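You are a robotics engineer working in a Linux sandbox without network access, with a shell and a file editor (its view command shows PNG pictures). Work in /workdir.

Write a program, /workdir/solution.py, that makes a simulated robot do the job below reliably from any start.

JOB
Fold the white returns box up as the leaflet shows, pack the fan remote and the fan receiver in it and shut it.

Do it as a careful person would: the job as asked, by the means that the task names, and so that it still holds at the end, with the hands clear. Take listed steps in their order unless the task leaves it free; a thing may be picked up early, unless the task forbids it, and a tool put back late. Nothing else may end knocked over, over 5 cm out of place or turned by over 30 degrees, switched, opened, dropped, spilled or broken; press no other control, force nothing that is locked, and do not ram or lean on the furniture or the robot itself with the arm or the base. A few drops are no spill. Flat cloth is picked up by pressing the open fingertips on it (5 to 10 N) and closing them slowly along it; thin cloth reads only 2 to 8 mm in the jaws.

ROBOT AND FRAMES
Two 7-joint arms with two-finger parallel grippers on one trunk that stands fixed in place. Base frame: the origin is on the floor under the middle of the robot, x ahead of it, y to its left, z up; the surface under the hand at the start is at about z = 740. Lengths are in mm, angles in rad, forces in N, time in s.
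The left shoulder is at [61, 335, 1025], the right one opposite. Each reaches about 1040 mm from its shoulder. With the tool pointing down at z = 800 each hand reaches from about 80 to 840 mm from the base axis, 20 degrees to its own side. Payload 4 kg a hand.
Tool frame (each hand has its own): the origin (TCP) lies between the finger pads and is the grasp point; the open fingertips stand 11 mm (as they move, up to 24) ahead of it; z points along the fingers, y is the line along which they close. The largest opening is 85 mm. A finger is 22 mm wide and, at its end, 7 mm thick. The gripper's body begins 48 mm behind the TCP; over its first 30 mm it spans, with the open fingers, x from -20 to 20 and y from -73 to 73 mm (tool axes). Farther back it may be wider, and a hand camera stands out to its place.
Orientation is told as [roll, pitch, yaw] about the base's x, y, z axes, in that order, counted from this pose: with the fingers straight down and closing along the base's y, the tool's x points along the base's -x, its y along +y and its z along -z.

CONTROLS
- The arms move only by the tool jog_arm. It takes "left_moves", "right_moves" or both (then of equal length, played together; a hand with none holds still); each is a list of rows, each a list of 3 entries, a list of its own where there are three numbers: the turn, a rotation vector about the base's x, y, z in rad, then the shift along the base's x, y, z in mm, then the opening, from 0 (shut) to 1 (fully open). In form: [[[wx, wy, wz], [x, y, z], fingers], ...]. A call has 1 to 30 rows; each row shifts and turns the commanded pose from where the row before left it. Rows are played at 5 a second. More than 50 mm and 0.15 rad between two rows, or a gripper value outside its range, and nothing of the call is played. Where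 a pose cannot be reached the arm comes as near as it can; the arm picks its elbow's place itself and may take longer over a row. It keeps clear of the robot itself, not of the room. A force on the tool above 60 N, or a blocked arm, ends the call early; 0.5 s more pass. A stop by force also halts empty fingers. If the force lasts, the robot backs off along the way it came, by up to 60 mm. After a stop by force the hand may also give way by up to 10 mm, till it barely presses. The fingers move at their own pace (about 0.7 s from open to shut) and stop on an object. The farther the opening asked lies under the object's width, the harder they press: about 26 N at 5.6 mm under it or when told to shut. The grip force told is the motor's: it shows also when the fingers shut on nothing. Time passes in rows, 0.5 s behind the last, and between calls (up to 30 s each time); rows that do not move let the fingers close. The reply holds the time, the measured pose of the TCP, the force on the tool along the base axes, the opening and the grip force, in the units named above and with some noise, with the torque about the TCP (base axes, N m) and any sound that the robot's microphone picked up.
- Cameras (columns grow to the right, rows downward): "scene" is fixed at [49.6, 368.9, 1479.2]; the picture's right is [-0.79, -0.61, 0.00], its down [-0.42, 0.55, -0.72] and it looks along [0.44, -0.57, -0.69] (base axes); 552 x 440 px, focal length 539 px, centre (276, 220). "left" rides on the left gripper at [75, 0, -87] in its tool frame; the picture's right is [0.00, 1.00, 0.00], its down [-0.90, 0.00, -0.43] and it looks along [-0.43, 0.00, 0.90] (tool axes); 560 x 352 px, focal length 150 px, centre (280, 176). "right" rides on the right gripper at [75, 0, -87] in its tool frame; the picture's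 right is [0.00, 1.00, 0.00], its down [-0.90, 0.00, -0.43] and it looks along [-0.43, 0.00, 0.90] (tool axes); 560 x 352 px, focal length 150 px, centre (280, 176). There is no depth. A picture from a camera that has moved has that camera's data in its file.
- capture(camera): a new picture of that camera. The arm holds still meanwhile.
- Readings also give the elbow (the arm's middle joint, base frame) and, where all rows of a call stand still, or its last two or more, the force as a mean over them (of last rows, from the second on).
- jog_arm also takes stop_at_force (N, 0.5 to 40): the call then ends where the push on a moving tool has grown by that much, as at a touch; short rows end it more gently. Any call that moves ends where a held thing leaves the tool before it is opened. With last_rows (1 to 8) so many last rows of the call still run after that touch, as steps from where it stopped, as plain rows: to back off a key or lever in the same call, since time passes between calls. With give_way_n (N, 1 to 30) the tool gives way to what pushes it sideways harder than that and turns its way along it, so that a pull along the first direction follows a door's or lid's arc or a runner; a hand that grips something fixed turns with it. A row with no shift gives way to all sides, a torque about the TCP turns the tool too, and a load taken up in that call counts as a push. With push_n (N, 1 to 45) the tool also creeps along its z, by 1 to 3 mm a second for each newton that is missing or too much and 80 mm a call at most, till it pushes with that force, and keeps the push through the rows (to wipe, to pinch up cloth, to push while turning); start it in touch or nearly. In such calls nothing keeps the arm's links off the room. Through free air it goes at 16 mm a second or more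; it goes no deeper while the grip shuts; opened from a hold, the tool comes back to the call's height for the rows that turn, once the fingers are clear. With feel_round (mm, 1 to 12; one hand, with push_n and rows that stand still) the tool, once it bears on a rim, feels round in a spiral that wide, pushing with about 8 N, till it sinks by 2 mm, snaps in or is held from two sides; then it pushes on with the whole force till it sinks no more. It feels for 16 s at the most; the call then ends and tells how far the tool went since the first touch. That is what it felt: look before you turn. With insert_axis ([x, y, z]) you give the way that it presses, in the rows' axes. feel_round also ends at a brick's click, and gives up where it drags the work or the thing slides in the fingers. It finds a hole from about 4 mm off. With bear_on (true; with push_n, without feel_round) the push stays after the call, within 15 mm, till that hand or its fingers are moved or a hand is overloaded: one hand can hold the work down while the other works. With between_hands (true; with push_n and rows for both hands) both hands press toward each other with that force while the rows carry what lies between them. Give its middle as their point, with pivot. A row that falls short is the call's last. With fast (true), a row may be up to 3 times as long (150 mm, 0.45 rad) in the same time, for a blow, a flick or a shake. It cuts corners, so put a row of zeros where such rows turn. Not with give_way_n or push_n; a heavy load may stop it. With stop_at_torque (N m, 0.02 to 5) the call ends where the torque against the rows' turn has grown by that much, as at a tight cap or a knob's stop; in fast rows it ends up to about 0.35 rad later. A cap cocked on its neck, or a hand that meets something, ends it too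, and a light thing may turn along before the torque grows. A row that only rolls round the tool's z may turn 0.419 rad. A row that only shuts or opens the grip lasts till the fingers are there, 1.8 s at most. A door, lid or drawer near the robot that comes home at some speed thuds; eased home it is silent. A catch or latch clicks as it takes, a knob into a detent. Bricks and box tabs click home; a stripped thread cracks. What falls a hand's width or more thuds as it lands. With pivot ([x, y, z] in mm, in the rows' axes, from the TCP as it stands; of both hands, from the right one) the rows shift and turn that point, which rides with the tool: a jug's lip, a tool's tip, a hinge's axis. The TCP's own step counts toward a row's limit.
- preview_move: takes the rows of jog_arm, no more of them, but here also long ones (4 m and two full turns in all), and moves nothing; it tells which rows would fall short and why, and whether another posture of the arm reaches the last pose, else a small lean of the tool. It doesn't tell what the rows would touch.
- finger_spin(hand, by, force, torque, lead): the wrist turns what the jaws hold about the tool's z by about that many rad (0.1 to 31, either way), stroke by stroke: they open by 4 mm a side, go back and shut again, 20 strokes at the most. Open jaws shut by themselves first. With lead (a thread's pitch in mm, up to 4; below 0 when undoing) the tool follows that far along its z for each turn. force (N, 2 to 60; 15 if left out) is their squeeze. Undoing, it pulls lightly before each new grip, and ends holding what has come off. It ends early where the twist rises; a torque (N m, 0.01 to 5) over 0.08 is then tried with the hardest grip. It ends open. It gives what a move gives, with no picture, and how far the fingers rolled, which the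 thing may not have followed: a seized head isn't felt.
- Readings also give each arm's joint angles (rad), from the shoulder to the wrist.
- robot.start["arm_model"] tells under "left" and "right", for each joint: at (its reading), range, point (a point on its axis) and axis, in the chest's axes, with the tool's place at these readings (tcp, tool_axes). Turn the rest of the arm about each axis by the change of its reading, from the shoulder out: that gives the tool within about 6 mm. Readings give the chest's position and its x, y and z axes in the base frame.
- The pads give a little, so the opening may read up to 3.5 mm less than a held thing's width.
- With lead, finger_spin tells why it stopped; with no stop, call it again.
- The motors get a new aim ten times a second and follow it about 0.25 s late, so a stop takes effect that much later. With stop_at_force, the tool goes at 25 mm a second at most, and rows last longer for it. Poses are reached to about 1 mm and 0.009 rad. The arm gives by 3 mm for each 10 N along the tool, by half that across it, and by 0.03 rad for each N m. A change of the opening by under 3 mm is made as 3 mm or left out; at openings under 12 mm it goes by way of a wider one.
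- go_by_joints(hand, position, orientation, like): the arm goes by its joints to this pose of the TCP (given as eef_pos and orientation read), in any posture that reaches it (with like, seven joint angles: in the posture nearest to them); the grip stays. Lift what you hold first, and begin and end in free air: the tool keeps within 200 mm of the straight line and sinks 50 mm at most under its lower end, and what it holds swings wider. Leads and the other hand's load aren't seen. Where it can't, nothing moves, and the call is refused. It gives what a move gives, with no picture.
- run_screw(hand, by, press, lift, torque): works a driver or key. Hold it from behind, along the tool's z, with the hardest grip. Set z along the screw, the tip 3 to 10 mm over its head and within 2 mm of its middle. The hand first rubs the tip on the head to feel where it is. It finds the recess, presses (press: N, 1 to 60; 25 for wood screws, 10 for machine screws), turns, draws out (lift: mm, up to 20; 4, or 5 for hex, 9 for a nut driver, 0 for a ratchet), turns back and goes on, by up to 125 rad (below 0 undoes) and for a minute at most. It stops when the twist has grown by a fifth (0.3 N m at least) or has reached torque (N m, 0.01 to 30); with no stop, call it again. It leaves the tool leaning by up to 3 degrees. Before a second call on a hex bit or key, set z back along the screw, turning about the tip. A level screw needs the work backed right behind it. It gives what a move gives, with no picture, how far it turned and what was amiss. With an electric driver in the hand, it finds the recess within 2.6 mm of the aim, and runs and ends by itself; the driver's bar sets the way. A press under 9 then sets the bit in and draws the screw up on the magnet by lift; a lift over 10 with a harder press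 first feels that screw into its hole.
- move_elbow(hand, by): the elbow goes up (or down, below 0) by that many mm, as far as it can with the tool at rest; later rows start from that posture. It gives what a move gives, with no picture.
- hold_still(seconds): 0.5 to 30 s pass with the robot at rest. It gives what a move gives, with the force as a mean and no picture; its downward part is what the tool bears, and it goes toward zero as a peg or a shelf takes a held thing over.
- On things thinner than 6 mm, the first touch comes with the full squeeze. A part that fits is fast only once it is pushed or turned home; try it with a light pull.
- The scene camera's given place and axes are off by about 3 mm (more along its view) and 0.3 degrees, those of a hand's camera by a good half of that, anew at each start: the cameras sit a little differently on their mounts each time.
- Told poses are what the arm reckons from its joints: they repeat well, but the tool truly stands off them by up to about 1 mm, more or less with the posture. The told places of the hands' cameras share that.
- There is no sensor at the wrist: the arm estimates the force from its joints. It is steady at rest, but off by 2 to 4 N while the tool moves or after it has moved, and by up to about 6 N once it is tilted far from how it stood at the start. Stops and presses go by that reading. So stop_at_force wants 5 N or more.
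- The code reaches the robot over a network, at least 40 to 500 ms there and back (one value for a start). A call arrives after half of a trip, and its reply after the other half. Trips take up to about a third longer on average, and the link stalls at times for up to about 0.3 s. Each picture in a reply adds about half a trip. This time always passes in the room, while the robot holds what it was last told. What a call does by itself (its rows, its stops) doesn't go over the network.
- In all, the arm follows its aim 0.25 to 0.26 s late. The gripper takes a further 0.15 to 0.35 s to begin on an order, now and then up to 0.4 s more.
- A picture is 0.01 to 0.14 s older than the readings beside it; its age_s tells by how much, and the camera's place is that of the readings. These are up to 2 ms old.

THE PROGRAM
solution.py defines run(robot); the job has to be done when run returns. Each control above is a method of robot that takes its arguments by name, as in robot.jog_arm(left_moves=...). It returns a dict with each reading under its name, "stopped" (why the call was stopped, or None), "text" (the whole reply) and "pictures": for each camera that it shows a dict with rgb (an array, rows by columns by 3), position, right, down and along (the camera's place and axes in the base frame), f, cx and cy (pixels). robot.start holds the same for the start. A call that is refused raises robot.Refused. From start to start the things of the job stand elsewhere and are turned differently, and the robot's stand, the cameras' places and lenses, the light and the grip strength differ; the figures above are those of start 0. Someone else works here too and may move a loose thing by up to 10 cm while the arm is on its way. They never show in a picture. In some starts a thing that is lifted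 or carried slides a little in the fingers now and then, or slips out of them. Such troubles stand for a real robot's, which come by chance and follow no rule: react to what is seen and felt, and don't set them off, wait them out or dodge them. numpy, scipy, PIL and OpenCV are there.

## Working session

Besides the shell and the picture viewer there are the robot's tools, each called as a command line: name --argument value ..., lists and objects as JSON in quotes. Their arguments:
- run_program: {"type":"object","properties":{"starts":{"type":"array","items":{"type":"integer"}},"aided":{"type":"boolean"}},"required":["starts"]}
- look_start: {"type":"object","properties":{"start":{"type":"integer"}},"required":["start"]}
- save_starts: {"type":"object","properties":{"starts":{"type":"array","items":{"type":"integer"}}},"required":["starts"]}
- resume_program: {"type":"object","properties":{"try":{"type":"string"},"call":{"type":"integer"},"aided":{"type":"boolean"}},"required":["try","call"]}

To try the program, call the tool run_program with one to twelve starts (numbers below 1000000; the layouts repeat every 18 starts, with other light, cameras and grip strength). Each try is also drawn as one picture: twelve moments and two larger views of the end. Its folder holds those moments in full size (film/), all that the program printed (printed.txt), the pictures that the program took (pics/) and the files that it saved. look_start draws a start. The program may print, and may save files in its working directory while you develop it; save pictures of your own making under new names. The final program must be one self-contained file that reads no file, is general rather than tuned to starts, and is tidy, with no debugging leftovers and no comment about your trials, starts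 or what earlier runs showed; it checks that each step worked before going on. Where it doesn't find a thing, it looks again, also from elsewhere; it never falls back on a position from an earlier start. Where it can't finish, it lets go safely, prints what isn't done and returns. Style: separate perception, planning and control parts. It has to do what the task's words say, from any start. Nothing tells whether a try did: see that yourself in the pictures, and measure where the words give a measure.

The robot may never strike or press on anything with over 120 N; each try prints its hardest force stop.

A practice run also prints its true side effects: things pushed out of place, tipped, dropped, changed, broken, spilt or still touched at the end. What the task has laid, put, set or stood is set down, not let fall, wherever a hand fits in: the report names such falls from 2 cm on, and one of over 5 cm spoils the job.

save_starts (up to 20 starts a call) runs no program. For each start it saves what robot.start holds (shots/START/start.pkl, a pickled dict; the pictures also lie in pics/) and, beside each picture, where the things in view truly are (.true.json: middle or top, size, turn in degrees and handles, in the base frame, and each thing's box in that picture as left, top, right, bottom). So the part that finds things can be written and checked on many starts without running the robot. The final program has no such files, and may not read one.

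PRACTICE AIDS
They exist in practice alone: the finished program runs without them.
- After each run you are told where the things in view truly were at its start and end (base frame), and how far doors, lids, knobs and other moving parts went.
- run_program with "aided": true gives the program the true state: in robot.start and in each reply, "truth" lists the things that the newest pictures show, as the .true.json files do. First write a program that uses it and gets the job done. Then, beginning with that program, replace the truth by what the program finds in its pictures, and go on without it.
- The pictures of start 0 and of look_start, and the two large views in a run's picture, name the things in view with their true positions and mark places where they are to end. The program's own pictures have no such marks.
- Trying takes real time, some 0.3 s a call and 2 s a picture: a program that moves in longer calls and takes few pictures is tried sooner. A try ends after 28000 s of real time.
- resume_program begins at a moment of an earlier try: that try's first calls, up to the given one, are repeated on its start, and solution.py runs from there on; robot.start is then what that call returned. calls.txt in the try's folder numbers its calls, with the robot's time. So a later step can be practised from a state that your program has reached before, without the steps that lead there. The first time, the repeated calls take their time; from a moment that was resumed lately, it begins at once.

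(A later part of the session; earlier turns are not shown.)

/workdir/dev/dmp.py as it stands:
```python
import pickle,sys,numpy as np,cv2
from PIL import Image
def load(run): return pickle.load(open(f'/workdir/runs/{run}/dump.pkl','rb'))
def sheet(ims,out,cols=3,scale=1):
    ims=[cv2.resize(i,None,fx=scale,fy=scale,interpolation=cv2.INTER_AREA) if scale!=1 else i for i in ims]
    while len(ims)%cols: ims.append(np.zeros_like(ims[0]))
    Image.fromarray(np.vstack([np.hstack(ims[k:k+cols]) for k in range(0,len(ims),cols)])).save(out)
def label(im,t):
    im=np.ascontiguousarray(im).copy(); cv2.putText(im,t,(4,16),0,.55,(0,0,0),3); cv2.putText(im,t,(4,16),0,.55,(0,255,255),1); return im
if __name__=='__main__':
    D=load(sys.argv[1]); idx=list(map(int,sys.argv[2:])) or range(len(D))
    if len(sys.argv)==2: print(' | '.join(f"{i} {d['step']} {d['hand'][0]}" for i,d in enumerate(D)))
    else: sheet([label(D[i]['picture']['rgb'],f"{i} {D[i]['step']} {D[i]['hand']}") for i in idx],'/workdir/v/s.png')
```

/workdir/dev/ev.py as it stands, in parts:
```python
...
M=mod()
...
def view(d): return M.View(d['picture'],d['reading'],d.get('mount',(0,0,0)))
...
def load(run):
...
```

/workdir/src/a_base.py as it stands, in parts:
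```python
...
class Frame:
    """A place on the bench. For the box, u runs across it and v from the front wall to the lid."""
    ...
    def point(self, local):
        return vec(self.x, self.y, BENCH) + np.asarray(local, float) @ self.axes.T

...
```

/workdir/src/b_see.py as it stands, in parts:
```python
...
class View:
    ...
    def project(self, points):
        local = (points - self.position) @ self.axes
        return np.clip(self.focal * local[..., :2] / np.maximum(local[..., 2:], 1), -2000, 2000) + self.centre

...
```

run_program --starts '[0,1,7,10,11,12]' --aided true

```text
start 0: the program ran to its end; ended at 115 s after 61 calls; force stops 0; side effects: none; picture: runs/042_start0/film.png
truly, at the start (base frame, mm): white returns box middle [525.0, -221.0, 741.0], turned 139.0 degrees; fan remote middle [618.0, 20.0, 748.0], turned 68.0 degrees; white returns box inside top [524.0, -222.0, 743.0], turned 139.0 degrees; fan receiver middle [406.0, 103.0, 749.0], turned 107.0 degrees; white returns box back wall middle [458.0, -299.0, 741.0], turned to -0.0 degrees (shut 90.0, open 0.0); white returns box right back ear middle [372.0, -225.0, 741.0], turned to 0.0 degrees (shut 90.0, open 0.0); white returns box lid middle [394.0, -374.0, 741.0], turned to 0.0 degrees (shut 90.0, open 0.0); white returns box left back ear middle [544.0, -372.0, 741.0], turned to 0.0 degrees (shut 90.0, open 0.0); white returns box right side middle [439.0, -147.0, 741.0], turned to -0.0 degrees (shut 90.0, open 0.0); white returns box left side middle [611.0, -295.0, 741.0], turned to -0.0 degrees (shut 90.0, open 0.0); white returns box right front ear middle [506.0, -69.0, 741.0], turned to -0.0 degrees (shut 90.0, open 0.0); white returns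 box right lid wing middle [314.0, -309.0, 741.0], turned to 0.0 degrees (shut 90.0, open 0.0); white returns box left lid wing middle [469.0, -443.0, 741.0], turned to 0.0 degrees (shut 90.0, open 0.0); white returns box front wall middle [592.0, -143.0, 741.0], turned to -0.0 degrees (shut 90.0, open 0.0); white returns box inner wall middle [631.0, -98.0, 741.0], turned to -0.0 degrees (shut 90.0, open 0.0); white returns box lid flap middle [333.0, -444.0, 741.0], turned to 0.0 degrees (shut 90.0, open 0.0)
truly, at the end (base frame, mm): white returns box middle [525.0, -221.0, 741.0], turned 139.0 degrees; fan remote middle [618.0, 20.0, 748.0], turned 68.0 degrees; white returns box inside top [524.0, -222.0, 743.0], turned 139.0 degrees; fan receiver middle [428.0, 280.0, 749.0], turned 90.0 degrees; white returns box inner wall middle [631.0, -98.0, 741.0], turned to -0.0 degrees (shut 90.0, open 0.0); white returns box wall top middle [612.0, -120.0, 741.0], turned to -0.0 degrees (shut 90.0, open 0.0); white returns box right front ear middle [506.0, -69.0, 741.0], turned to -0.0 degrees (shut 90.0, open 0.0); white returns box front wall middle [592.0, -143.0, 741.0], turned to -0.0 degrees (shut 90.0, open 0.0); white returns box left front ear middle [678.0, -217.0, 741.0], turned to -0.0 degrees (shut 90.0, open 0.0); white returns box right side middle [439.0, -147.0, 741.0], turned to -0.0 degrees (shut 90.0, open 0.0); white returns box left side middle [611.0, -295.0, 741.0], turned to -0.0 degrees (shut 90.0, open 0.0); white returns box right back ear middle [372.0, -225.0, 741.0], turned to 0.0 degrees (shut 90.0, open 0.0); box leaflet middle [848.0, -297.0, 873.0], turned -94.0 degrees; white returns box back wall middle [458.0, -299.0, 741.0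], turned to -0.0 degrees (shut 90.0, open 0.0); white returns box left back ear middle [544.0, -372.0, 741.0], turned to 0.0 degrees (shut 90.0, open 0.0)
truly, parts that move: white returns box back wall turns from 90 (shut) to 0 (open) degrees: -0 at the start, -0 to -0 on the way, -0 at the end; white returns box right back ear turns from 90 (shut) to 0 (open) degrees: 0 at the start, 0 to 0 on the way, 0 at the end; white returns box lid turns from 90 (shut) to 0 (open) degrees: 0 at the start, 0 to 0 on the way, 0 at the end; white returns box left back ear turns from 90 (shut) to 0 (open) degrees: 0 at the start, 0 to 0 on the way, 0 at the end; white returns box right side turns from 90 (shut) to 0 (open) degrees: -0 at the start, -0 to -0 on the way, -0 at the end; white returns box left side turns from 90 (shut) to 0 (open) degrees: -0 at the start, -0 to -0 on the way, -0 at the end; white returns box right front ear turns from 90 (shut) to 0 (open) degrees: -0 at the start, -0 to -0 on the way, -0 at the end; white returns box right lid wing turns from 90 (shut) to 0 (open) degrees: 0 at the start, 0 to 0 on the way, 0 at the end
  failed: the fan receiver does not stay where it was seen
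retry clear_work_place  0 # 7
  failed: the fan remote does not stay where it was seen
retry clear_work_place  1 # 27
  failed: the fan remote does not stay where it was seen
retry clear_work_place  2 # 34
  failed: the fan remote does not stay where it was seen
retry clear_work_place  3 # 41
  failed: the fan remote does not stay where it was seen
retry clear_work_place  4 # 48
  failed: the fan remote does not stay where it was seen
retry clear_work_place  5 # 55
Could not clear the work place: the fan remote does not stay where it was seen.
Not done: clear the work place; lay the blank ready; fold up the far side; fold up the near side; fold in the far back ear; fold in the near back ear; fold in the far front ear; fold in the near front ear; stand the far side upright; stand the near side upright; fold up the front wall; roll the inner wall over and lock it; fold up the back wall; fold in the far wing; fold in the near wing; fold in the flap; pack the fan receiver; pack the fan remote; shut the lid.
real 389 angles B=0 FRONT=-0 WT=-0 IW=-0 BW=-0 LID=0 FLAP=0 FS=-0 FW=0 FBE=0 FFE=-0 NS=-0 NW=0 NBE=0 NFE=-0

start 1: the program ran to its end; ended at 127 s after 61 calls; force stops 0; side effects: none; picture: runs/042_start1/film.png
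truly, at the start (base frame, mm): white returns box middle [533.0, -245.0, 741.0], turned 145.0 degrees; fan remote middle [580.0, 7.0, 748.0], turned -75.0 degrees; white returns box inside top [532.0, -246.0, 743.0], turned 145.0 degrees; fan receiver middle [406.0, 124.0, 749.0], turned -164.0 degrees; white returns box back wall middle [475.0, -330.0, 741.0], turned to -0.0 degrees (shut 90.0, open 0.0); white returns box right back ear middle [382.0, -265.0, 741.0], turned to 0.0 degrees (shut 90.0, open 0.0); white returns box lid middle [419.0, -410.0, 741.0], turned to 0.0 degrees (shut 90.0, open 0.0); white returns box right lid wing middle [333.0, -355.0, 741.0], turned to 0.0 degrees (shut 90.0, open 0.0); white returns box right side middle [440.0, -180.0, 741.0], turned to -0.0 degrees (shut 90.0, open 0.0); white returns box left back ear middle [568.0, -393.0, 741.0], turned to 0.0 degrees (shut 90.0, open 0.0); white returns box left lid wing middle [502.0, -471.0, 741.0], turned to 0.0 degrees (shut 90.0, open 0.0); white returns box lid flap middle [366.0, -487.0, 741.0], turned to 0.0 degrees (shut 90.0, open 0.0); white returns box left side middle [627.0, -309.0, 741.0], turned to -0.0 degrees (shut 90.0, open 0.0); white returns box right front ear middle [498.0, -96.0, 741.0], turned to -0.0 degrees (shut 90.0, open 0.0); white returns box front wall middle [592.0, -160.0, 741.0], turned to -0.0 degrees (shut 90.0, open 0.0); white returns box wall top middle [609.0, -135.0, 741.0], turned to -0.0 degrees (shut 90.0, open 0.0)
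truly, at the end (base frame, mm): white returns box middle [533.0, -245.0, 741.0], turned 145.0 degrees; fan remote middle [580.0, 7.0, 748.0], turned -75.0 degrees; white returns box inside top [532.0, -246.0, 743.0], turned 145.0 degrees; fan receiver middle [429.0, 280.0, 749.0], turned -90.0 degrees; white returns box inner wall middle [626.0, -111.0, 741.0], turned to -0.0 degrees (shut 90.0, open 0.0); white returns box right front ear middle [498.0, -96.0, 741.0], turned to -0.0 degrees (shut 90.0, open 0.0); white returns box wall top middle [609.0, -135.0, 741.0], turned to -0.0 degrees (shut 90.0, open 0.0); white returns box front wall middle [592.0, -160.0, 741.0], turned to -0.0 degrees (shut 90.0, open 0.0); white returns box right side middle [440.0, -180.0, 741.0], turned to -0.0 degrees (shut 90.0, open 0.0); white returns box left front ear middle [685.0, -224.0, 741.0], turned to -0.0 degrees (shut 90.0, open 0.0); white returns box left side middle [627.0, -309.0, 741.0], turned to -0.0 degrees (shut 90.0, open 0.0); white returns box right back ear middle [382.0, -265.0, 741.0], turned to 0.0 degrees (shut 90.0, open 0.0); white returns box back wall middle [475.0, -330.0, 741.0], turned to -0.0 degrees (shut 90.0, open 0.0); white returns box left back ear middle [568.0, -393.0, 741.0], turned to 0.0 degrees (shut 90.0, open 0.0)
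truly, parts that move: white returns box back wall turns from 90 (shut) to 0 (open) degrees: -0 at the start, -0 to -0 on the way, -0 at the end; white returns box right back ear turns from 90 (shut) to 0 (open) degrees: 0 at the start, 0 to 0 on the way, 0 at the end; white returns box lid turns from 90 (shut) to 0 (open) degrees: 0 at the start, 0 to 0 on the way, 0 at the end; white returns box right lid wing turns from 90 (shut) to 0 (open) degrees: 0 at the start, 0 to 0 on the way, 0 at the end; white returns box right side turns from 90 (shut) to 0 (open) degrees: -0 at the start, -0 to -0 on the way, -0 at the end; white returns box left back ear turns from 90 (shut) to 0 (open) degrees: 0 at the start, 0 to 0 on the way, 0 at the end; white returns box left lid wing turns from 90 (shut) to 0 (open) degrees: 0 at the start, 0 to 0 on the way, 0 at the end; white returns box lid flap turns from 90 (shut) to 0 (open) degrees: 0 at the start, 0 to 0 on the way, 0 at the end
  failed: the fan remote does not stay where it was seen
retry clear_work_place  0 # 20
  failed: the fan remote does not stay where it was seen
retry clear_work_place  1 # 27
  failed: the fan remote does not stay where it was seen
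retry clear_work_place  2 # 34
  failed: the fan remote does not stay where it was seen
retry clear_work_place  3 # 41
  failed: the fan remote does not stay where it was seen
retry clear_work_place  4 # 48
  failed: the fan remote does not stay where it was seen
retry clear_work_place  5 # 55
Could not clear the work place: the fan remote does not stay where it was seen.
Not done: clear the work place; lay the blank ready; fold up the far side; fold up the near side; fold in the far back ear; fold in the near back ear; fold in the far front ear; fold in the near front ear; stand the far side upright; stand the near side upright; fold up the front wall; roll the inner wall over and lock it; fold up the back wall; fold in the far wing; fold in the near wing; fold in the flap; pack the fan receiver; pack the fan remote; shut the lid.
real 463 angles B=0 FRONT=-0 WT=-0 IW=-0 BW=-0 LID=0 FLAP=0 FS=-0 FW=0 FBE=0 FFE=-0 NS=-0 NW=0 NBE=0 NFE=-0

start 7: the program ran to its end; ended at 678 s after 319 calls; force stops 0; side effects: none; picture: runs/042_start7/film.png
truly, at the start (base frame, mm): white returns box middle [500.0, -250.0, 741.0], turned 169.0 degrees; fan remote middle [578.0, 10.0, 748.0], turned 62.0 degrees; white returns box inside top [500.0, -251.0, 743.0], turned 169.0 degrees; fan receiver middle [631.0, 224.0, 749.0], turned -33.0 degrees; white returns box back wall middle [480.0, -351.0, 741.0], turned to -0.0 degrees (shut 90.0, open 0.0); white returns box right side middle [389.0, -227.0, 741.0], turned to -0.0 degrees (shut 90.0, open 0.0); white returns box right back ear middle [369.0, -328.0, 741.0], turned to 0.0 degrees (shut 90.0, open 0.0); white returns box inner wall middle [533.0, -90.0, 741.0], turned to -0.0 degrees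 (shut 90.0, open 0.0); white returns box front wall middle [521.0, -149.0, 741.0], turned to -0.0 degrees (shut 90.0, open 0.0); white returns box left side middle [611.0, -272.0, 741.0], turned to -0.0 degrees (shut 90.0, open 0.0); white returns box left back ear middle [591.0, -373.0, 741.0], turned to 0.0 degrees (shut 90.0, open 0.0); white returns box lid middle [460.0, -447.0, 741.0], turned to 0.0 degrees (shut 90.0, open 0.0); white returns box right front ear middle [410.0, -127.0, 741.0], turned to -0.0 degrees (shut 90.0, open 0.0); white returns box wall top middle [527.0, -119.0, 741.0], turned to -0.0 degrees (shut 90.0, open 0.0); white returns box right lid wing middle [360.0, -430.0, 741.0], turned to 0.0 degrees (shut 90.0, open 0.0); white returns box left front ear middle [631.0, -172.0, 741.0], turned to -0.0 degrees (shut 90.0, open 0.0)
truly, at the end (base frame, mm): white returns box wall top middle [474.0, 84.0, 795.0], turned to 84.5 degrees (shut 90.0, open 0.0); white returns box lid flap middle [474.0, 76.0, 774.0], turned to 87.9 degrees (shut 90.0, open 0.0); white returns box front wall middle [474.0, 88.0, 768.0], turned to 89.5 degrees (shut 90.0, open 0.0); white returns box inner wall middle [474.0, 80.0, 769.0], turned to 94.7 degrees (shut 90.0, open 0.0); white returns box back wall middle [481.0, -67.0, 768.0], turned to 87.6 degrees (shut 90.0, open 0.0); white returns box left front ear middle [531.0, 87.0, 768.0], turned to 89.6 degrees (shut 90.0, open 0.0); white returns box lid middle [478.0, 4.0, 795.0], turned to 91.7 degrees (shut 90.0, open 0.0); white returns box right lid wing middle [395.0, 3.0, 775.0], turned to 89.4 degrees (shut 90.0, open 0.0); white returns box right side middle [391.0, 7.0, 768.0], turned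 to 89.2 degrees (shut 90.0, open 0.0); white returns box left lid wing middle [560.0, 11.0, 775.0], turned to 88.1 degrees (shut 90.0, open 0.0); white returns box left side middle [564.0, 15.0, 768.0], turned to 89.2 degrees (shut 90.0, open 0.0); box leaflet middle [826.0, -249.0, 873.0], turned -76.0 degrees
truly, parts that move: white returns box back wall turns from 90 (shut) to 0 (open) degrees: -0 at the start, -0 to 90.5 on the way, 87.6 at the end; white returns box right side turns from 90 (shut) to 0 (open) degrees: -0 at the start, -0 to 140.8 on the way, 89.2 at the end; white returns box right back ear turns from 90 (shut) to 0 (open) degrees: 0 at the start, -12.7 to 172 on the way, 89.5 at the end; white returns box inner wall turns from 90 (shut) to 0 (open) degrees: -0 at the start, -0 to 120.5 on the way, 94.7 at the end; white returns box front wall turns from 90 (shut) to 0 (open) degrees: -0 at the start, -0 to 90.6 on the way, 89.5 at the end; white returns box left side turns from 90 (shut) to 0 (open) degrees: -0 at the start, -0 to 138.7 on the way, 89.2 at the end; white returns box left back ear turns from 90 (shut) to 0 (open) degrees: 0 at the start, -8.3 to 172 on the way, 89.5 at the end; white returns box lid turns from 90 (shut) to 0 (open) degrees: 0 at the start, -0.3 to 91.7 on the way, 91.7 at the end
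  failed: the fan remote does not stay where it was seen
retry clear_work_place  0 # 20
  failed: the fan remote does not stay where it was seen
retry clear_work_place  1 # 27
  failed: the fan remote does not stay where it was seen
retry clear_work_place  2 # 34
  failed: the fan remote does not stay where it was seen
retry clear_work_place  3 # 41
  failed: the fan remote does not stay where it was seen
retry clear_work_place  4 # 48
retry lay_ready  0 # 72
  failed: the fan remote does not stay where it was seen
retry pack fan remote 0 # 244
  failed: the fan remote does not stay where it was seen
retry pack fan remote 1 # 254
  failed: the fan remote does not stay where it was seen
retry pack fan remote 2 # 264
  failed: the fan remote does not stay where it was seen
retry pack fan remote 3 # 274
  failed: the fan remote does not stay where it was seen
retry pack fan remote 4 # 284
The box is folded, packed and shut.
real 3063 angles B=0 FRONT=90 WT=84 IW=95 BW=88 LID=92 FLAP=88 FS=89 FW=88 FBE=90 FFE=90 NS=89 NW=89 NBE=90 NFE=90

start 10: the program ran to its end; ended at 89 s after 48 calls; force stops 0; side effects: none; picture: runs/042_start10/film.png
truly, at the start (base frame, mm): white returns box middle [480.0, -197.0, 741.0], turned 142.0 degrees; fan remote middle [516.0, 171.0, 748.0], turned 85.0 degrees; white returns box inside top [479.0, -198.0, 743.0], turned 142.0 degrees; fan receiver middle [342.0, 135.0, 749.0], turned 45.0 degrees; white returns box left side middle [569.0, -267.0, 741.0], turned to -0.0 degrees (shut 90.0, open 0.0); white returns box back wall middle [416.0, -278.0, 741.0], turned to -0.0 degrees (shut 90.0, open 0.0); white returns box left back ear middle [505.0, -348.0, 741.0], turned to 0.0 degrees (shut 90.0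, open 0.0); white returns box front wall middle [544.0, -116.0, 741.0], turned to -0.0 degrees (shut 90.0, open 0.0); white returns box right side middle [392.0, -127.0, 741.0], turned to -0.0 degrees (shut 90.0, open 0.0); white returns box left front ear middle [632.0, -187.0, 741.0], turned to -0.0 degrees (shut 90.0, open 0.0); white returns box wall top middle [563.0, -93.0, 741.0], turned to -0.0 degrees (shut 90.0, open 0.0); white returns box right back ear middle [328.0, -207.0, 741.0], turned to 0.0 degrees (shut 90.0, open 0.0); white returns box lid middle [355.0, -355.0, 741.0], turned to 0.0 degrees (shut 90.0, open 0.0); white returns box inner wall middle [581.0, -70.0, 741.0], turned to -0.0 degrees (shut 90.0, open 0.0); white returns box right front ear middle [455.0, -46.0, 741.0], turned to -0.0 degrees (shut 90.0, open 0.0); white returns box left lid wing middle [433.0, -421.0, 741.0], turned to 0.0 degrees (shut 90.0, open 0.0)
truly, at the end (base frame, mm): white returns box middle [480.0, -197.0, 741.0], turned 142.0 degrees; fan remote middle [516.0, 171.0, 748.0], turned 85.0 degrees; white returns box inside top [479.0, -198.0, 743.0], turned 142.0 degrees; fan receiver middle [342.0, 135.0, 749.0], turned 45.0 degrees; white returns box right front ear middle [455.0, -46.0, 741.0], turned to -0.0 degrees (shut 90.0, open 0.0); white returns box inner wall middle [581.0, -70.0, 741.0], turned to -0.0 degrees (shut 90.0, open 0.0); white returns box wall top middle [563.0, -93.0, 741.0], turned to -0.0 degrees (shut 90.0, open 0.0); white returns box front wall middle [544.0, -116.0, 741.0], turned to -0.0 degrees (shut 90.0, open 0.0); white returns box right side middle [392.0, -127.0, 741.0], turned to -0.0 degrees (shut 90.0, open 0.0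); white returns box left front ear middle [632.0, -187.0, 741.0], turned to -0.0 degrees (shut 90.0, open 0.0)
truly, parts that move: white returns box left side turns from 90 (shut) to 0 (open) degrees: -0 at the start, -0 to -0 on the way, -0 at the end; white returns box back wall turns from 90 (shut) to 0 (open) degrees: -0 at the start, -0 to -0 on the way, -0 at the end; white returns box left back ear turns from 90 (shut) to 0 (open) degrees: 0 at the start, 0 to 0 on the way, 0 at the end; white returns box front wall turns from 90 (shut) to 0 (open) degrees: -0 at the start, -0 to -0 on the way, -0 at the end; white returns box right side turns from 90 (shut) to 0 (open) degrees: -0 at the start, -0 to -0 on the way, -0 at the end; white returns box left front ear turns from 90 (shut) to 0 (open) degrees: -0 at the start, -0 to -0 on the way, -0 at the end; white returns box wall top turns from 90 (shut) to 0 (open) degrees: -0 at the start, -0 to -0 on the way, -0 at the end; white returns box right back ear turns from 90 (shut) to 0 (open) degrees: 0 at the start, 0 to 0 on the way, 0 at the end
  failed: the fan remote does not stay where it was seen
retry clear_work_place  0 # 7
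  failed: the fan remote does not stay where it was seen
retry clear_work_place  1 # 14
  failed: the fan remote does not stay where it was seen
retry clear_work_place  2 # 21
  failed: the fan remote does not stay where it was seen
retry clear_work_place  3 # 28
  failed: the fan remote does not stay where it was seen
retry clear_work_place  4 # 35
  failed: the fan remote does not stay where it was seen
retry clear_work_place  5 # 42
Could not clear the work place: the fan remote does not stay where it was seen.
Not done: clear the work place; lay the blank ready; fold up the far side; fold up the near side; fold in the far back ear; fold in the near back ear; fold in the far front ear; fold in the near front ear; stand the far side upright; stand the near side upright; fold up the front wall; roll the inner wall over and lock it; fold up the back wall; fold in the far wing; fold in the near wing; fold in the flap; pack the fan receiver; pack the fan remote; shut the lid.
real 304 angles B=0 FRONT=-0 WT=-0 IW=-0 BW=-0 LID=0 FLAP=0 FS=-0 FW=0 FBE=0 FFE=-0 NS=-0 NW=0 NBE=0 NFE=-0

start 11: the program ran to its end; ended at 632 s after 303 calls; force stops 0; side effects: none; picture: runs/042_start11/film.png
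truly, at the start (base frame, mm): white returns box middle [447.0, -336.0, 741.0], turned 179.0 degrees; fan remote middle [427.0, -88.0, 748.0], turned -52.0 degrees; white returns box inside top [447.0, -338.0, 743.0], turned 179.0 degrees; fan receiver middle [623.0, -18.0, 749.0], turned -42.0 degrees; white returns box left lid wing middle [544.0, -543.0, 741.0], turned to 0.0 degrees (shut 90.0, open 0.0); white returns box lid middle [442.0, -537.0, 741.0], turned to 0.0 degrees (shut 90.0, open 0.0); white returns box lid flap middle [440.0, -630.0, 741.0], turned to 0.0 degrees (shut 90.0, open 0.0); white returns box left back ear middle [557.0, -441.0, 741.0], turned to 0.0 degrees (shut 90.0, open 0.0); white returns box back wall middle [444.0, -439.0, 741.0], turned to -0.0 degrees (shut 90.0, open 0.0); white returns box right lid wing middle [340.0, -538.0, 741.0], turned to 0.0 degrees (shut 90.0, open 0.0); white returns box right back ear middle [331.0, -436.0, 741.0], turned to 0.0 degrees (shut 90.0, open 0.0); white returns box left side middle [560.0, -339.0, 741.0], turned to -0.0 degrees (shut 90.0, open 0.0); white returns box right side middle [334.0, -333.0, 741.0], turned to -0.0 degrees (shut 90.0, open 0.0); box leaflet middle [825.0, -375.0, 873.0], turned -87.0 degrees; white returns box left front ear middle [562.0, -236.0, 741.0], turned to -0.0 degrees (shut 90.0, open 0.0); white returns box front wall middle [449.0, -233.0, 741.0], turned to -0.0 degrees (shut 90.0, open 0.0)
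truly, at the end (base frame, mm): white returns box middle [480.0, 10.0, 741.0], turned -178.0 degrees; fan remote middle [432.0, 279.0, 748.0], turned -90.0 degrees; white returns box inside top [480.0, 9.0, 743.0], turned -178.0 degrees; fan receiver middle [459.0, -30.0, 752.0], turned -88.0 degrees; white returns box lid flap middle [489.0, -248.0, 848.0], turned to 51.4 degrees (shut 90.0, open 0.0); white returns box wall top middle [478.0, 84.0, 795.0], turned to 85.4 degrees (shut 90.0, open 0.0); white returns box lid middle [487.0, -179.0, 795.0], turned to 1.1 degrees (shut 90.0, open 0.0); white returns box front wall middle [477.0, 87.0, 768.0], turned to 89.5 degrees (shut 90.0, open 0.0); white returns box right lid wing middle [405.0, -176.0, 815.0], turned to 90.3 degrees (shut 90.0, open 0.0); white returns box left lid wing middle [569.0, -170.0, 815.0], turned to 89.6 degrees (shut 90.0, open 0.0); white returns box inner wall middle [478.0, 80.0, 769.0], turned to 93.8 degrees (shut 90.0, open 0.0); white returns box right side middle [393.0, 7.0, 768.0], turned to 89.1 degrees (shut 90.0, open 0.0); white returns box left side middle [567.0, 13.0, 768.0], turned to 89.1 degrees (shut 90.0, open 0.0); white returns box back wall middle [484.0, -90.0, 753.0], turned to 24.8 degrees (shut 90.0, open 0.0); white returns box right back ear middle [425.0, -66.0, 768.0], turned to 88.6 degrees (shut 90.0, open 0.0); white returns box left back ear middle [540.0, -62.0, 768.0], turned to 88.6 degrees (shut 90.0, open 0.0)
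truly, parts that move: white returns box left lid wing turns from 90 (shut) to 0 (open) degrees: 0 at the start, 0 to 164.9 on the way, 89.6 at the end; white returns box lid turns from 90 (shut) to 0 (open) degrees: 0 at the start, 0 to 13.3 on the way, 1.1 at the end; white returns box lid flap turns from 90 (shut) to 0 (open) degrees: 0 at the start, 0 to 104.6 on the way, 51.4 at the end; white returns box left back ear turns from 90 (shut) to 0 (open) degrees: 0 at the start, -9 to 172 on the way, 88.6 at the end; white returns box back wall turns from 90 (shut) to 0 (open) degrees: -0 at the start, -0 to 86.5 on the way, 24.8 at the end; white returns box right lid wing turns from 90 (shut) to 0 (open) degrees: 0 at the start, 0 to 165.6 on the way, 90.3 at the end; white returns box right back ear turns from 90 (shut) to 0 (open) degrees: 0 at the start, -11.5 to 172 on the way, 88.6 at the end; white returns box left side turns from 90 (shut) to 0 (open) degrees: -0 at the start, -0 to 139 on the way, 89.1 at the end
  failed: the fan remote does not stay where it was seen
retry clear_work_place  0 # 20
  failed: the fan remote does not stay where it was seen
retry clear_work_place  1 # 27
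  failed: the fan remote does not stay where it was seen
retry clear_work_place  2 # 34
retry lay_ready  0 # 58
  failed: stopped in row 11 (left hand): the held thing left the tool; the commanded pose 
retry pack fan receiver 0 # 218
  failed: the fan remote does not stay where it was seen
retry pack fan remote 0 # 247
  failed: the fan remote does not stay where it was seen
retry pack fan remote 1 # 257
  failed: the fan remote does not stay where it was seen
retry pack fan remote 2 # 267
  failed: the fan remote does not stay where it was seen
retry pack fan remote 3 # 277
  failed: the fan remote does not stay where it was seen
retry pack fan remote 4 # 287
  failed: the fan remote does not stay where it was seen
retry pack fan remote 5 # 297
Could not pack the fan remote: the fan remote does not stay where it was seen.
Not done: pack the fan remote; shut the lid.
real 2936 angles B=0 FRONT=90 WT=85 IW=94 BW=25 LID=1 FLAP=51 FS=89 FW=90 FBE=89 FFE=90 NS=89 NW=90 NBE=89 NFE=90

start 12: the program ran to its end; ended at 138 s after 61 calls; force stops 0; side effects: none; picture: runs/042_start12/film.png
truly, at the start (base frame, mm): white returns box middle [418.0, -148.0, 741.0], turned -167.0 degrees; fan remote middle [609.0, 110.0, 748.0], turned 41.0 degrees; white returns box inside top [418.0, -149.0, 743.0], turned -167.0 degrees; fan receiver middle [408.0, 244.0, 749.0], turned -124.0 degrees; white returns box left back ear middle [551.0, -222.0, 741.0], turned to 0.0 degrees (shut 90.0, open 0.0); white returns box back wall middle [441.0, -248.0, 741.0], turned to -0.0 degrees (shut 90.0, open 0.0); white returns box left side middle [528.0, -122.0, 741.0], turned to -0.0 degrees (shut 90.0, open 0.0); white returns box left lid wing middle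 [563.0, -324.0, 741.0], turned to 0.0 degrees (shut 90.0, open 0.0); white returns box lid middle [463.0, -344.0, 741.0], turned to 0.0 degrees (shut 90.0, open 0.0); box leaflet middle [736.0, -259.0, 873.0], turned -106.0 degrees; white returns box right back ear middle [331.0, -273.0, 741.0], turned to 0.0 degrees (shut 90.0, open 0.0); white returns box left front ear middle [505.0, -22.0, 741.0], turned to -0.0 degrees (shut 90.0, open 0.0); white returns box front wall middle [394.0, -47.0, 741.0], turned to -0.0 degrees (shut 90.0, open 0.0); white returns box right side middle [307.0, -173.0, 741.0], turned to -0.0 degrees (shut 90.0, open 0.0); white returns box right lid wing middle [364.0, -370.0, 741.0], turned to 0.0 degrees (shut 90.0, open 0.0); white returns box lid flap middle [484.0, -435.0, 741.0], turned to 0.0 degrees (shut 90.0, open 0.0)
truly, at the end (base frame, mm): white returns box middle [418.0, -148.0, 741.0], turned -167.0 degrees; fan remote middle [609.0, 110.0, 748.0], turned 41.0 degrees; white returns box inside top [418.0, -149.0, 743.0], turned -167.0 degrees; fan receiver middle [411.0, 280.0, 749.0], turned -90.0 degrees; white returns box left front ear middle [505.0, -22.0, 741.0], turned to -0.0 degrees (shut 90.0, open 0.0); white returns box left side middle [528.0, -122.0, 741.0], turned to -0.0 degrees (shut 90.0, open 0.0); white returns box inner wall middle [381.0, 11.0, 741.0], turned to -0.0 degrees (shut 90.0, open 0.0); white returns box wall top middle [388.0, -18.0, 741.0], turned to -0.0 degrees (shut 90.0, open 0.0); white returns box front wall middle [394.0, -47.0, 741.0], turned to -0.0 degrees (shut 90.0, open 0.0); white returns box left back ear middle [551.0, -222.0, 741.0], turned to 0.0 degrees (shut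 90.0, open 0.0); box leaflet middle [736.0, -259.0, 873.0], turned -106.0 degrees; white returns box right front ear middle [285.0, -73.0, 741.0], turned to -0.0 degrees (shut 90.0, open 0.0); white returns box back wall middle [441.0, -248.0, 741.0], turned to -0.0 degrees (shut 90.0, open 0.0)
truly, parts that move: white returns box left back ear turns from 90 (shut) to 0 (open) degrees: 0 at the start, 0 to 0 on the way, 0 at the end; white returns box back wall turns from 90 (shut) to 0 (open) degrees: -0 at the start, -0 to -0 on the way, -0 at the end; white returns box left side turns from 90 (shut) to 0 (open) degrees: -0 at the start, -0 to -0 on the way, -0 at the end; white returns box left lid wing turns from 90 (shut) to 0 (open) degrees: 0 at the start, 0 to 0 on the way, 0 at the end; white returns box lid turns from 90 (shut) to 0 (open) degrees: 0 at the start, 0 to 0 on the way, 0 at the end; white returns box right back ear turns from 90 (shut) to 0 (open) degrees: 0 at the start, 0 to 0 on the way, 0 at the end; white returns box left front ear turns from 90 (shut) to 0 (open) degrees: -0 at the start, -0 to -0 on the way, -0 at the end; white returns box front wall turns from 90 (shut) to 0 (open) degrees: -0 at the start, -0 to -0 on the way, -0 at the end
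  failed: the fan remote does not stay where it was seen
retry clear_work_place  0 # 20
  failed: the fan remote does not stay where it was seen
retry clear_work_place  1 # 27
  failed: the fan remote does not stay where it was seen
retry clear_work_place  2 # 34
  failed: the fan remote does not stay where it was seen
retry clear_work_place  3 # 41
  failed: the fan remote does not stay where it was seen
retry clear_work_place  4 # 48
  failed: the fan remote does not stay where it was seen
retry clear_work_place  5 # 55
Could not clear the work place: the fan remote does not stay where it was seen.
Not done: clear the work place; lay the blank ready; fold up the far side; fold up the near side; fold in the far back ear; fold in the near back ear; fold in the far front ear; fold in the near front ear; stand the far side upright; stand the near side upright; fold up the front wall; roll the inner wall over and lock it; fold up the back wall; fold in the far wing; fold in the near wing; fold in the flap; pack the fan receiver; pack the fan remote; shut the lid.
real 494 angles B=0 FRONT=-0 WT=-0 IW=-0 BW=-0 LID=0 FLAP=0 FS=-0 FW=0 FBE=0 FFE=-0 NS=-0 NW=0 NBE=0 NFE=-0
```

```bash
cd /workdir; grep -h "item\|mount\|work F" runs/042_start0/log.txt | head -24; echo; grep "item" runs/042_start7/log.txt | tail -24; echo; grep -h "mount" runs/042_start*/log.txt
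```

```text
   mount left [-0.1  1.2 -0.6]
   mount right [ 1.4 -2.1  0.7]
   [1] item fan receiver (407 103 197) | err 1.4 -0.1 -0.1
   [1] item fan remote (620 19 157) | err 2.3 -0.8 -1.5
   work Frame(x=470.0, y=10, yaw=180) leaflet None
   [2] item fan receiver (407 103 197) | err 0.5 -0.4 -0.3
   [3] item fan receiver (377 149 197) | err -1.7 -0.1 -2.6
   [4] item fan receiver (380 149 200) | err 1.0 -0.1 0.3
   [5] item fan receiver (378 148 200) | err -0.8 -0.9 0.2
   [6] item fan receiver (430 280 180) | err 1.5 -0.1 -0.5
   [7] item fan remote (620 20 158) | err 1.7 -0.4 -0.3
   [8] item fan remote (603 27 158) | err -14.9 6.7 -0.4
   [9] item fan remote (620 20 158) | err 1.6 -0.4 -0.3
   [10] item fan remote (603 27 157) | err -15.4 6.9 -0.5
   [11] item fan remote (619 20 158) | err 1.4 -0.4 -0.3
   [12] item fan remote (603 27 158) | err -15.1 6.6 -0.2
   [13] item fan remote (620 19 158) | err 1.7 -0.6 0.0
   [14] item fan remote (603 27 157) | err -15.0 6.5 -0.5
   [15] item fan remote (620 20 158) | err 1.8 -0.2 -0.3
   [16] item fan remote (603 26 158) | err -14.9 6.5 -0.4

   [10] item fan remote (562 19 152) | err -15.7 8.7 -0.4
   [11] item fan remote (578 11 152) | err 0.4 0.6 0.1
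   [12] item fan remote (562 19 152) | err -15.7 8.7 -0.2
   [13] item fan remote (578 11 152) | err 0.5 0.8 -0.1
   [14] item fan remote (562 19 152) | err -15.7 8.6 -0.3
   [15] item fan remote (578 10 151) | err 0.4 0.5 -0.5
   [16] item fan remote (578 10 152) | err 0.4 0.0 -0.2
   [17] item fan remote (491 279 180) | err -0.2 0.1 0.2
   [45] item fan receiver (632 279 180) | err -0.5 0.0 0.0
   [46] item fan receiver (630 279 180) | err -2.1 -0.1 0.1
   [48] item fan receiver (458 -31 182) | err -0.0 0.4 0.0
   [49] item fan remote (491 279 180) | err -0.1 0.0 0.2
   [50] item fan remote (473 279 180) | err -18.1 0.2 0.0
   [52] item fan remote (491 279 180) | err -0.4 0.1 0.0
   [53] item fan remote (473 279 180) | err -18.2 0.1 0.0
   [55] item fan remote (491 279 180) | err -0.3 -0.1 -0.0
   [56] item fan remote (473 279 180) | err -18.1 0.2 0.0
   [58] item fan remote (491 279 180) | err -0.4 0.1 0.0
   [59] item fan remote (473 279 180) | err -18.2 0.2 0.1
   [61] item fan remote (491 279 180) | err -0.2 0.3 0.1
   [62] item fan remote (473 279 180) | err -18.2 0.2 0.1
   [64] item fan remote (491 279 180) | err -0.4 0.2 0.1
   [65] item fan remote (491 279 180) | err 0.0 0.2 0.0
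   [67] item fan remote (489 23 183) | err 0.1 0.4 1.1

   mount left [-0.1  1.2 -0.6]
   mount right [ 1.4 -2.1  0.7]
   mount left [ 2.  -0.8 -2.3]
   mount right [2.3 0.4 3.4]
   mount left [ 0.6 -0.9  0.2]
   mount right [ 0.1 -0.2 -1.5]
   mount left [3.4 0.5 0.5]
   mount right [ 0.3  0.5 -0.4]
   mount left [-1.4  1.4  0.2]
   mount right [0.1 0.4 0.8]
   mount left [ 1.6 -1.4  1.4]
   mount right [ 1.8 -1.2  0.2]
```

```bash
cd /workdir/dev; cat > v14.py <<'EOF'
from ev import *
ims=[]
for run,k in (('042_start0',8),('042_start0',3),('042_start7',50),('042_start7',46),('042_start7',47),('042_start7',48)):
    d=load(run)[k]; v=view(d); im=d['picture']['rgb'].copy(); im=np.uint8(im*(0.5+0.5*v.seen[...,None])); ims.append(label(im,f'{run} {k}'))
sheet(ims,'/workdir/v/s.png')
EOF
python3 v14.py
```

```text
(no output)
```

View /workdir/v/s.png

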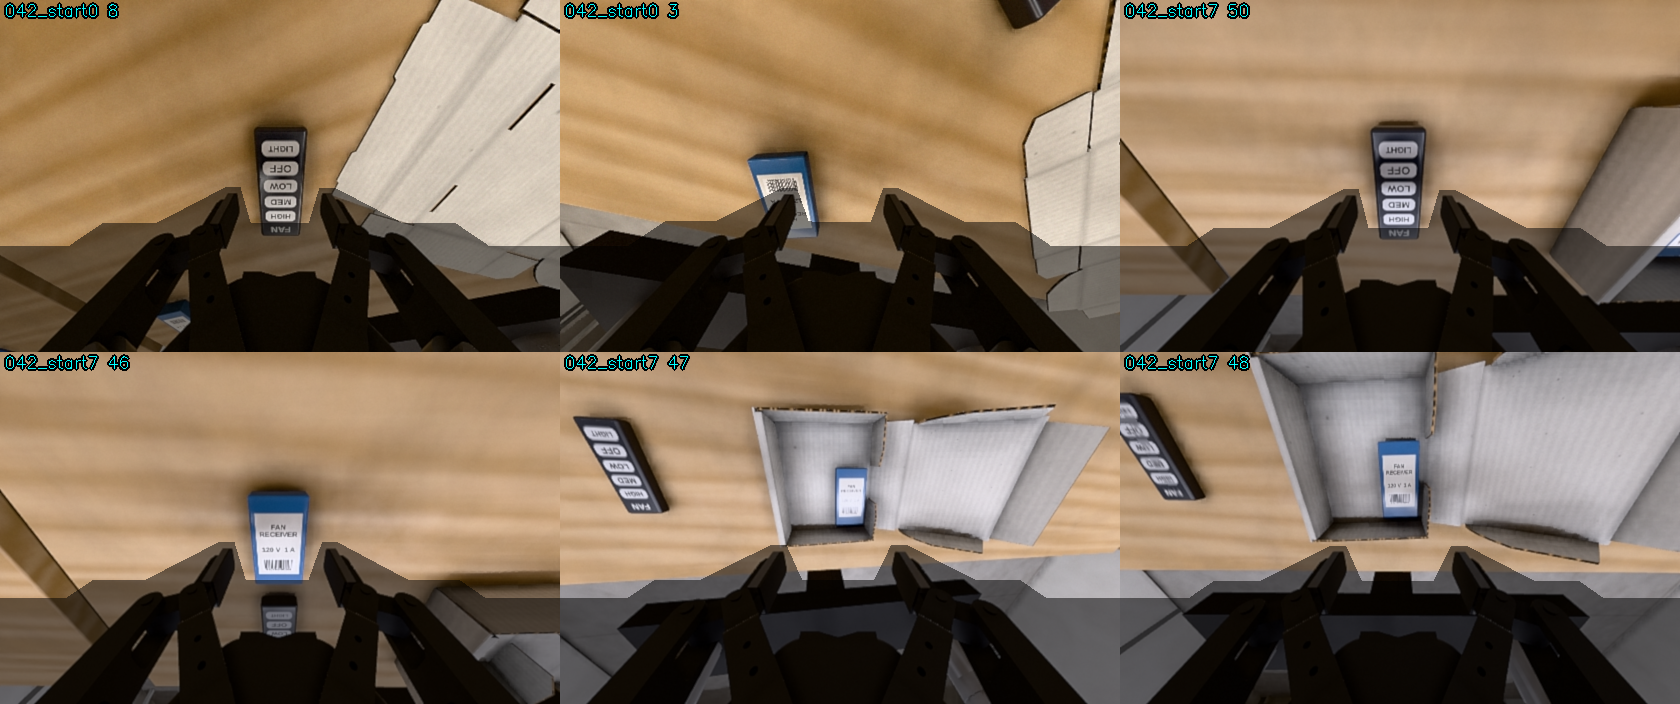

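```bash
cd /workdir; grep "STEP\|box \|STOP\|FAIL\|heard" runs/042_start7/log.txt | sed -n '8,200p' | grep -v "clear_work" | cut -c1-150 | awk '!/STEP pack fan remote try[1-5]/' | head -70
```

```text
STEP lay_ready  try0 #64 t122
   [18] box 499.7 -248.7 168.8 m0.84  | err -0.6 1.0 0.3  (0.3s)
   [19] box 477.7 -0.4 178.6 m0.84  | err -1.3 1.0 0.3  (0.5s)
STEP lay_ready  try1 #72 t141
   [20] box 477.9 -0.3 178.5 m0.84  | err -1.0 1.1 0.2  (0.3s)
   [21] box 470.8 10.7 180.3 m0.84  | err -1.3 0.7 0.3  (0.3s)
STEP side far try0 #80 t156
   [22] box 470.8 10.9 180.3 m0.84  | err -1.2 0.8 0.3  (0.3s)
   [23] box 470.9 10.6 180.2 m0.84  | err -1.1 0.7 0.2  (0.4s)
   [24] box 471.4 9.6 179.3 m0.86 FS=82 | err -0.1 1.0 0.0  (1.1s)
STEP side near try0 #95 t195
   [25] box 476.9 9.9 181.0 m0.84 NS=83 | err -0.6 0.8 0.0  (1.5s)
STEP ear far back try0 #104 t225
   [26] box 477.3 9.9 181.1 m0.84 FBE=89 FS=67 | err -0.4 1.0 0.1  (1.6s)
STEP ear near back try0 #109 t237
   [27] box 477.5 9.9 181.0 m0.84 NBE=89 NS=67 | err -0.1 1.0 0.1  (1.7s)
STEP ear far front try0 #114 t248
   [28] box 476.9 9.9 181.3 m0.76  | err 1.0 0.2 0.2  (0.4s)
   [29] box 476.9 10.7 181.5 m0.76  | err 0.8 0.7 0.3  (0.4s)
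   [30] box 477.8 11.1 181.3 m0.74 FFE=89 FS=67 | err 1.0 0.4 0.1  (1.3s)
STEP ear near front try0 #126 t271
   [31] box 477.7 11.3 181.5 m0.72 NFE=89 NS=70 | err 0.7 0.4 0.3  (1.4s)
STEP upright far try0 #131 t281
   [32] box 477.7 11.5 181.5 m0.72 FS=82 | err 0.8 0.5 0.3  (1.0s)
STEP upright near try0 #136 t290
   [33] box 478.0 11.7 181.4 m0.71 NS=85 | err 0.9 0.6 0.3  (1.0s)
STEP front_wall  try0 #141 t298
   [34] box 477.8 12.7 181.3 m0.70 FRONT=49 IW=50 | err 0.3 1.7 -0.0 FRONT+3 IW-3 (3.0s)
STEP inner_wall  try0 #151 t322
   #171 t357 open_under_load l:e(0 -1 21) F(-8 2 47) r:e(2 1 16) F(-6 -3 31) WT=85 IW=95 heard: click, click
   [35] box 479.6 12.3 181.1 m0.63 FRONT=92 WT=63 IW=94 FS=91 NS=89 | err 1.8 0.7 -0.2 WT-21 (3.9s)
STEP back_wall  try0 #175 t366
   [36] box 476.6 11.8 181.2 m0.83  | err -0.3 0.6 0.0  (0.4s)
   [37] box 476.6 11.8 181.3 m0.81  | err -0.4 0.8 0.1  (0.3s)
   [38] box 477.8 10.7 181.4 m0.77 BW=23 FLAP=17 | err -0.2 0.5 -0.0  (1.9s)
STEP wing far try0 #190 t404
   [39] box 477.5 11.5 181.5 m0.76  | err -0.4 0.4 0.1  (0.3s)
   [40] box 477.0 10.4 181.6 m0.70  | err -0.7 0.3 0.2  (0.5s)
   [41] box 478.7 9.4 180.8 m0.73 FW=87 | err -1.0 0.3 0.1  (1.4s)
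STEP wing near try0 #206 t438
   [42] box 478.7 9.0 182.6 m0.72 NW=89 | err -0.8 0.7 0.2  (2.0s)
STEP flap  try0 #215 t462
   [43] box 478.6 9.3 182.6 m0.69 FLAP=52 | err -0.9 1.1 0.1  (1.7s)
STEP pack fan receiver try0 #221 t475
   [44] box 479.8 10.0 182.4 m0.80 BW=27 | err 0.8 0.7 -0.0  (1.3s)
   [47] box 479.6 9.8 182.4 m0.80  | err 0.6 0.5 -0.0  (0.4s)
STEP pack fan remote try0 #240 t514
   [51] box 479.8 9.7 182.4 m0.80 BW=27 | err 0.7 0.3 0.0  (0.9s)
   [54] box 479.7 9.7 182.4 m0.81 BW=27 | err 0.7 0.3 -0.0  (1.1s)
   [57] box 479.7 9.9 182.4 m0.81 BW=27 | err 0.7 0.5 0.0  (0.9s)
   [60] box 479.7 9.9 182.4 m0.81 BW=27 | err 0.7 0.6 0.0  (0.8s)
   [63] box 479.8 9.8 182.4 m0.80 BW=27 | err 0.8 0.4 -0.0  (0.9s)
   [66] box 479.4 9.9 182.4 m0.81  | err 0.4 0.6 0.0  (0.3s)
STEP shut  try0 #305 t638
   [68] box 475.9 9.4 182.6 m0.65 BW=89 LID=90 FLAP=136 | err -1.5 -1.4 -0.0 FLAP+48 (6.5s)
```

```bash
cd /workdir/dev; cat > v15.py <<'EOF'
from ev import *
ims=[]
for run,k,name in (('042_start0',8,'fan remote'),('042_start7',50,'fan remote'),('042_start7',49,'fan remote'),('042_start12',8,'fan remote'),('042_start7',46,'fan receiver')):
    d=load(run)[k]; v=view(d); t=d['truth'][name]; it=[i for i in M.ITEMS if i.name==name][0]; f=M.Frame(*t['centre'][:2],t['yaw']+90)
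    a,b=np.meshgrid(np.arange(-75,75,1/3),np.arange(-35,35,1/3)); px=np.float32(v.project(f.point(np.dstack([a,b,a*0+it.height]))))
    im=cv2.remap(d['picture']['rgb'],px,None,cv2.INTER_CUBIC); m=cv2.remap(np.float32(getattr(v,it.colour)),px,None,cv2.INTER_LINEAR)
    m=np.uint8(np.dstack([m*255]*3)).copy()
    for q in (im,m):
        for mid,l,w in it.marks+((0,it.length/2,it.width/2),): cv2.rectangle(q,(int((mid-l+75)*3),int((35-w)*3)),(int((mid+l+75)*3),int((35+w)*3)),(255,0,0),1)
    ims+= [im,m]
sheet(ims,'/workdir/v/s.png',2)
EOF
python3 v15.py
```

```text
(no output)
```

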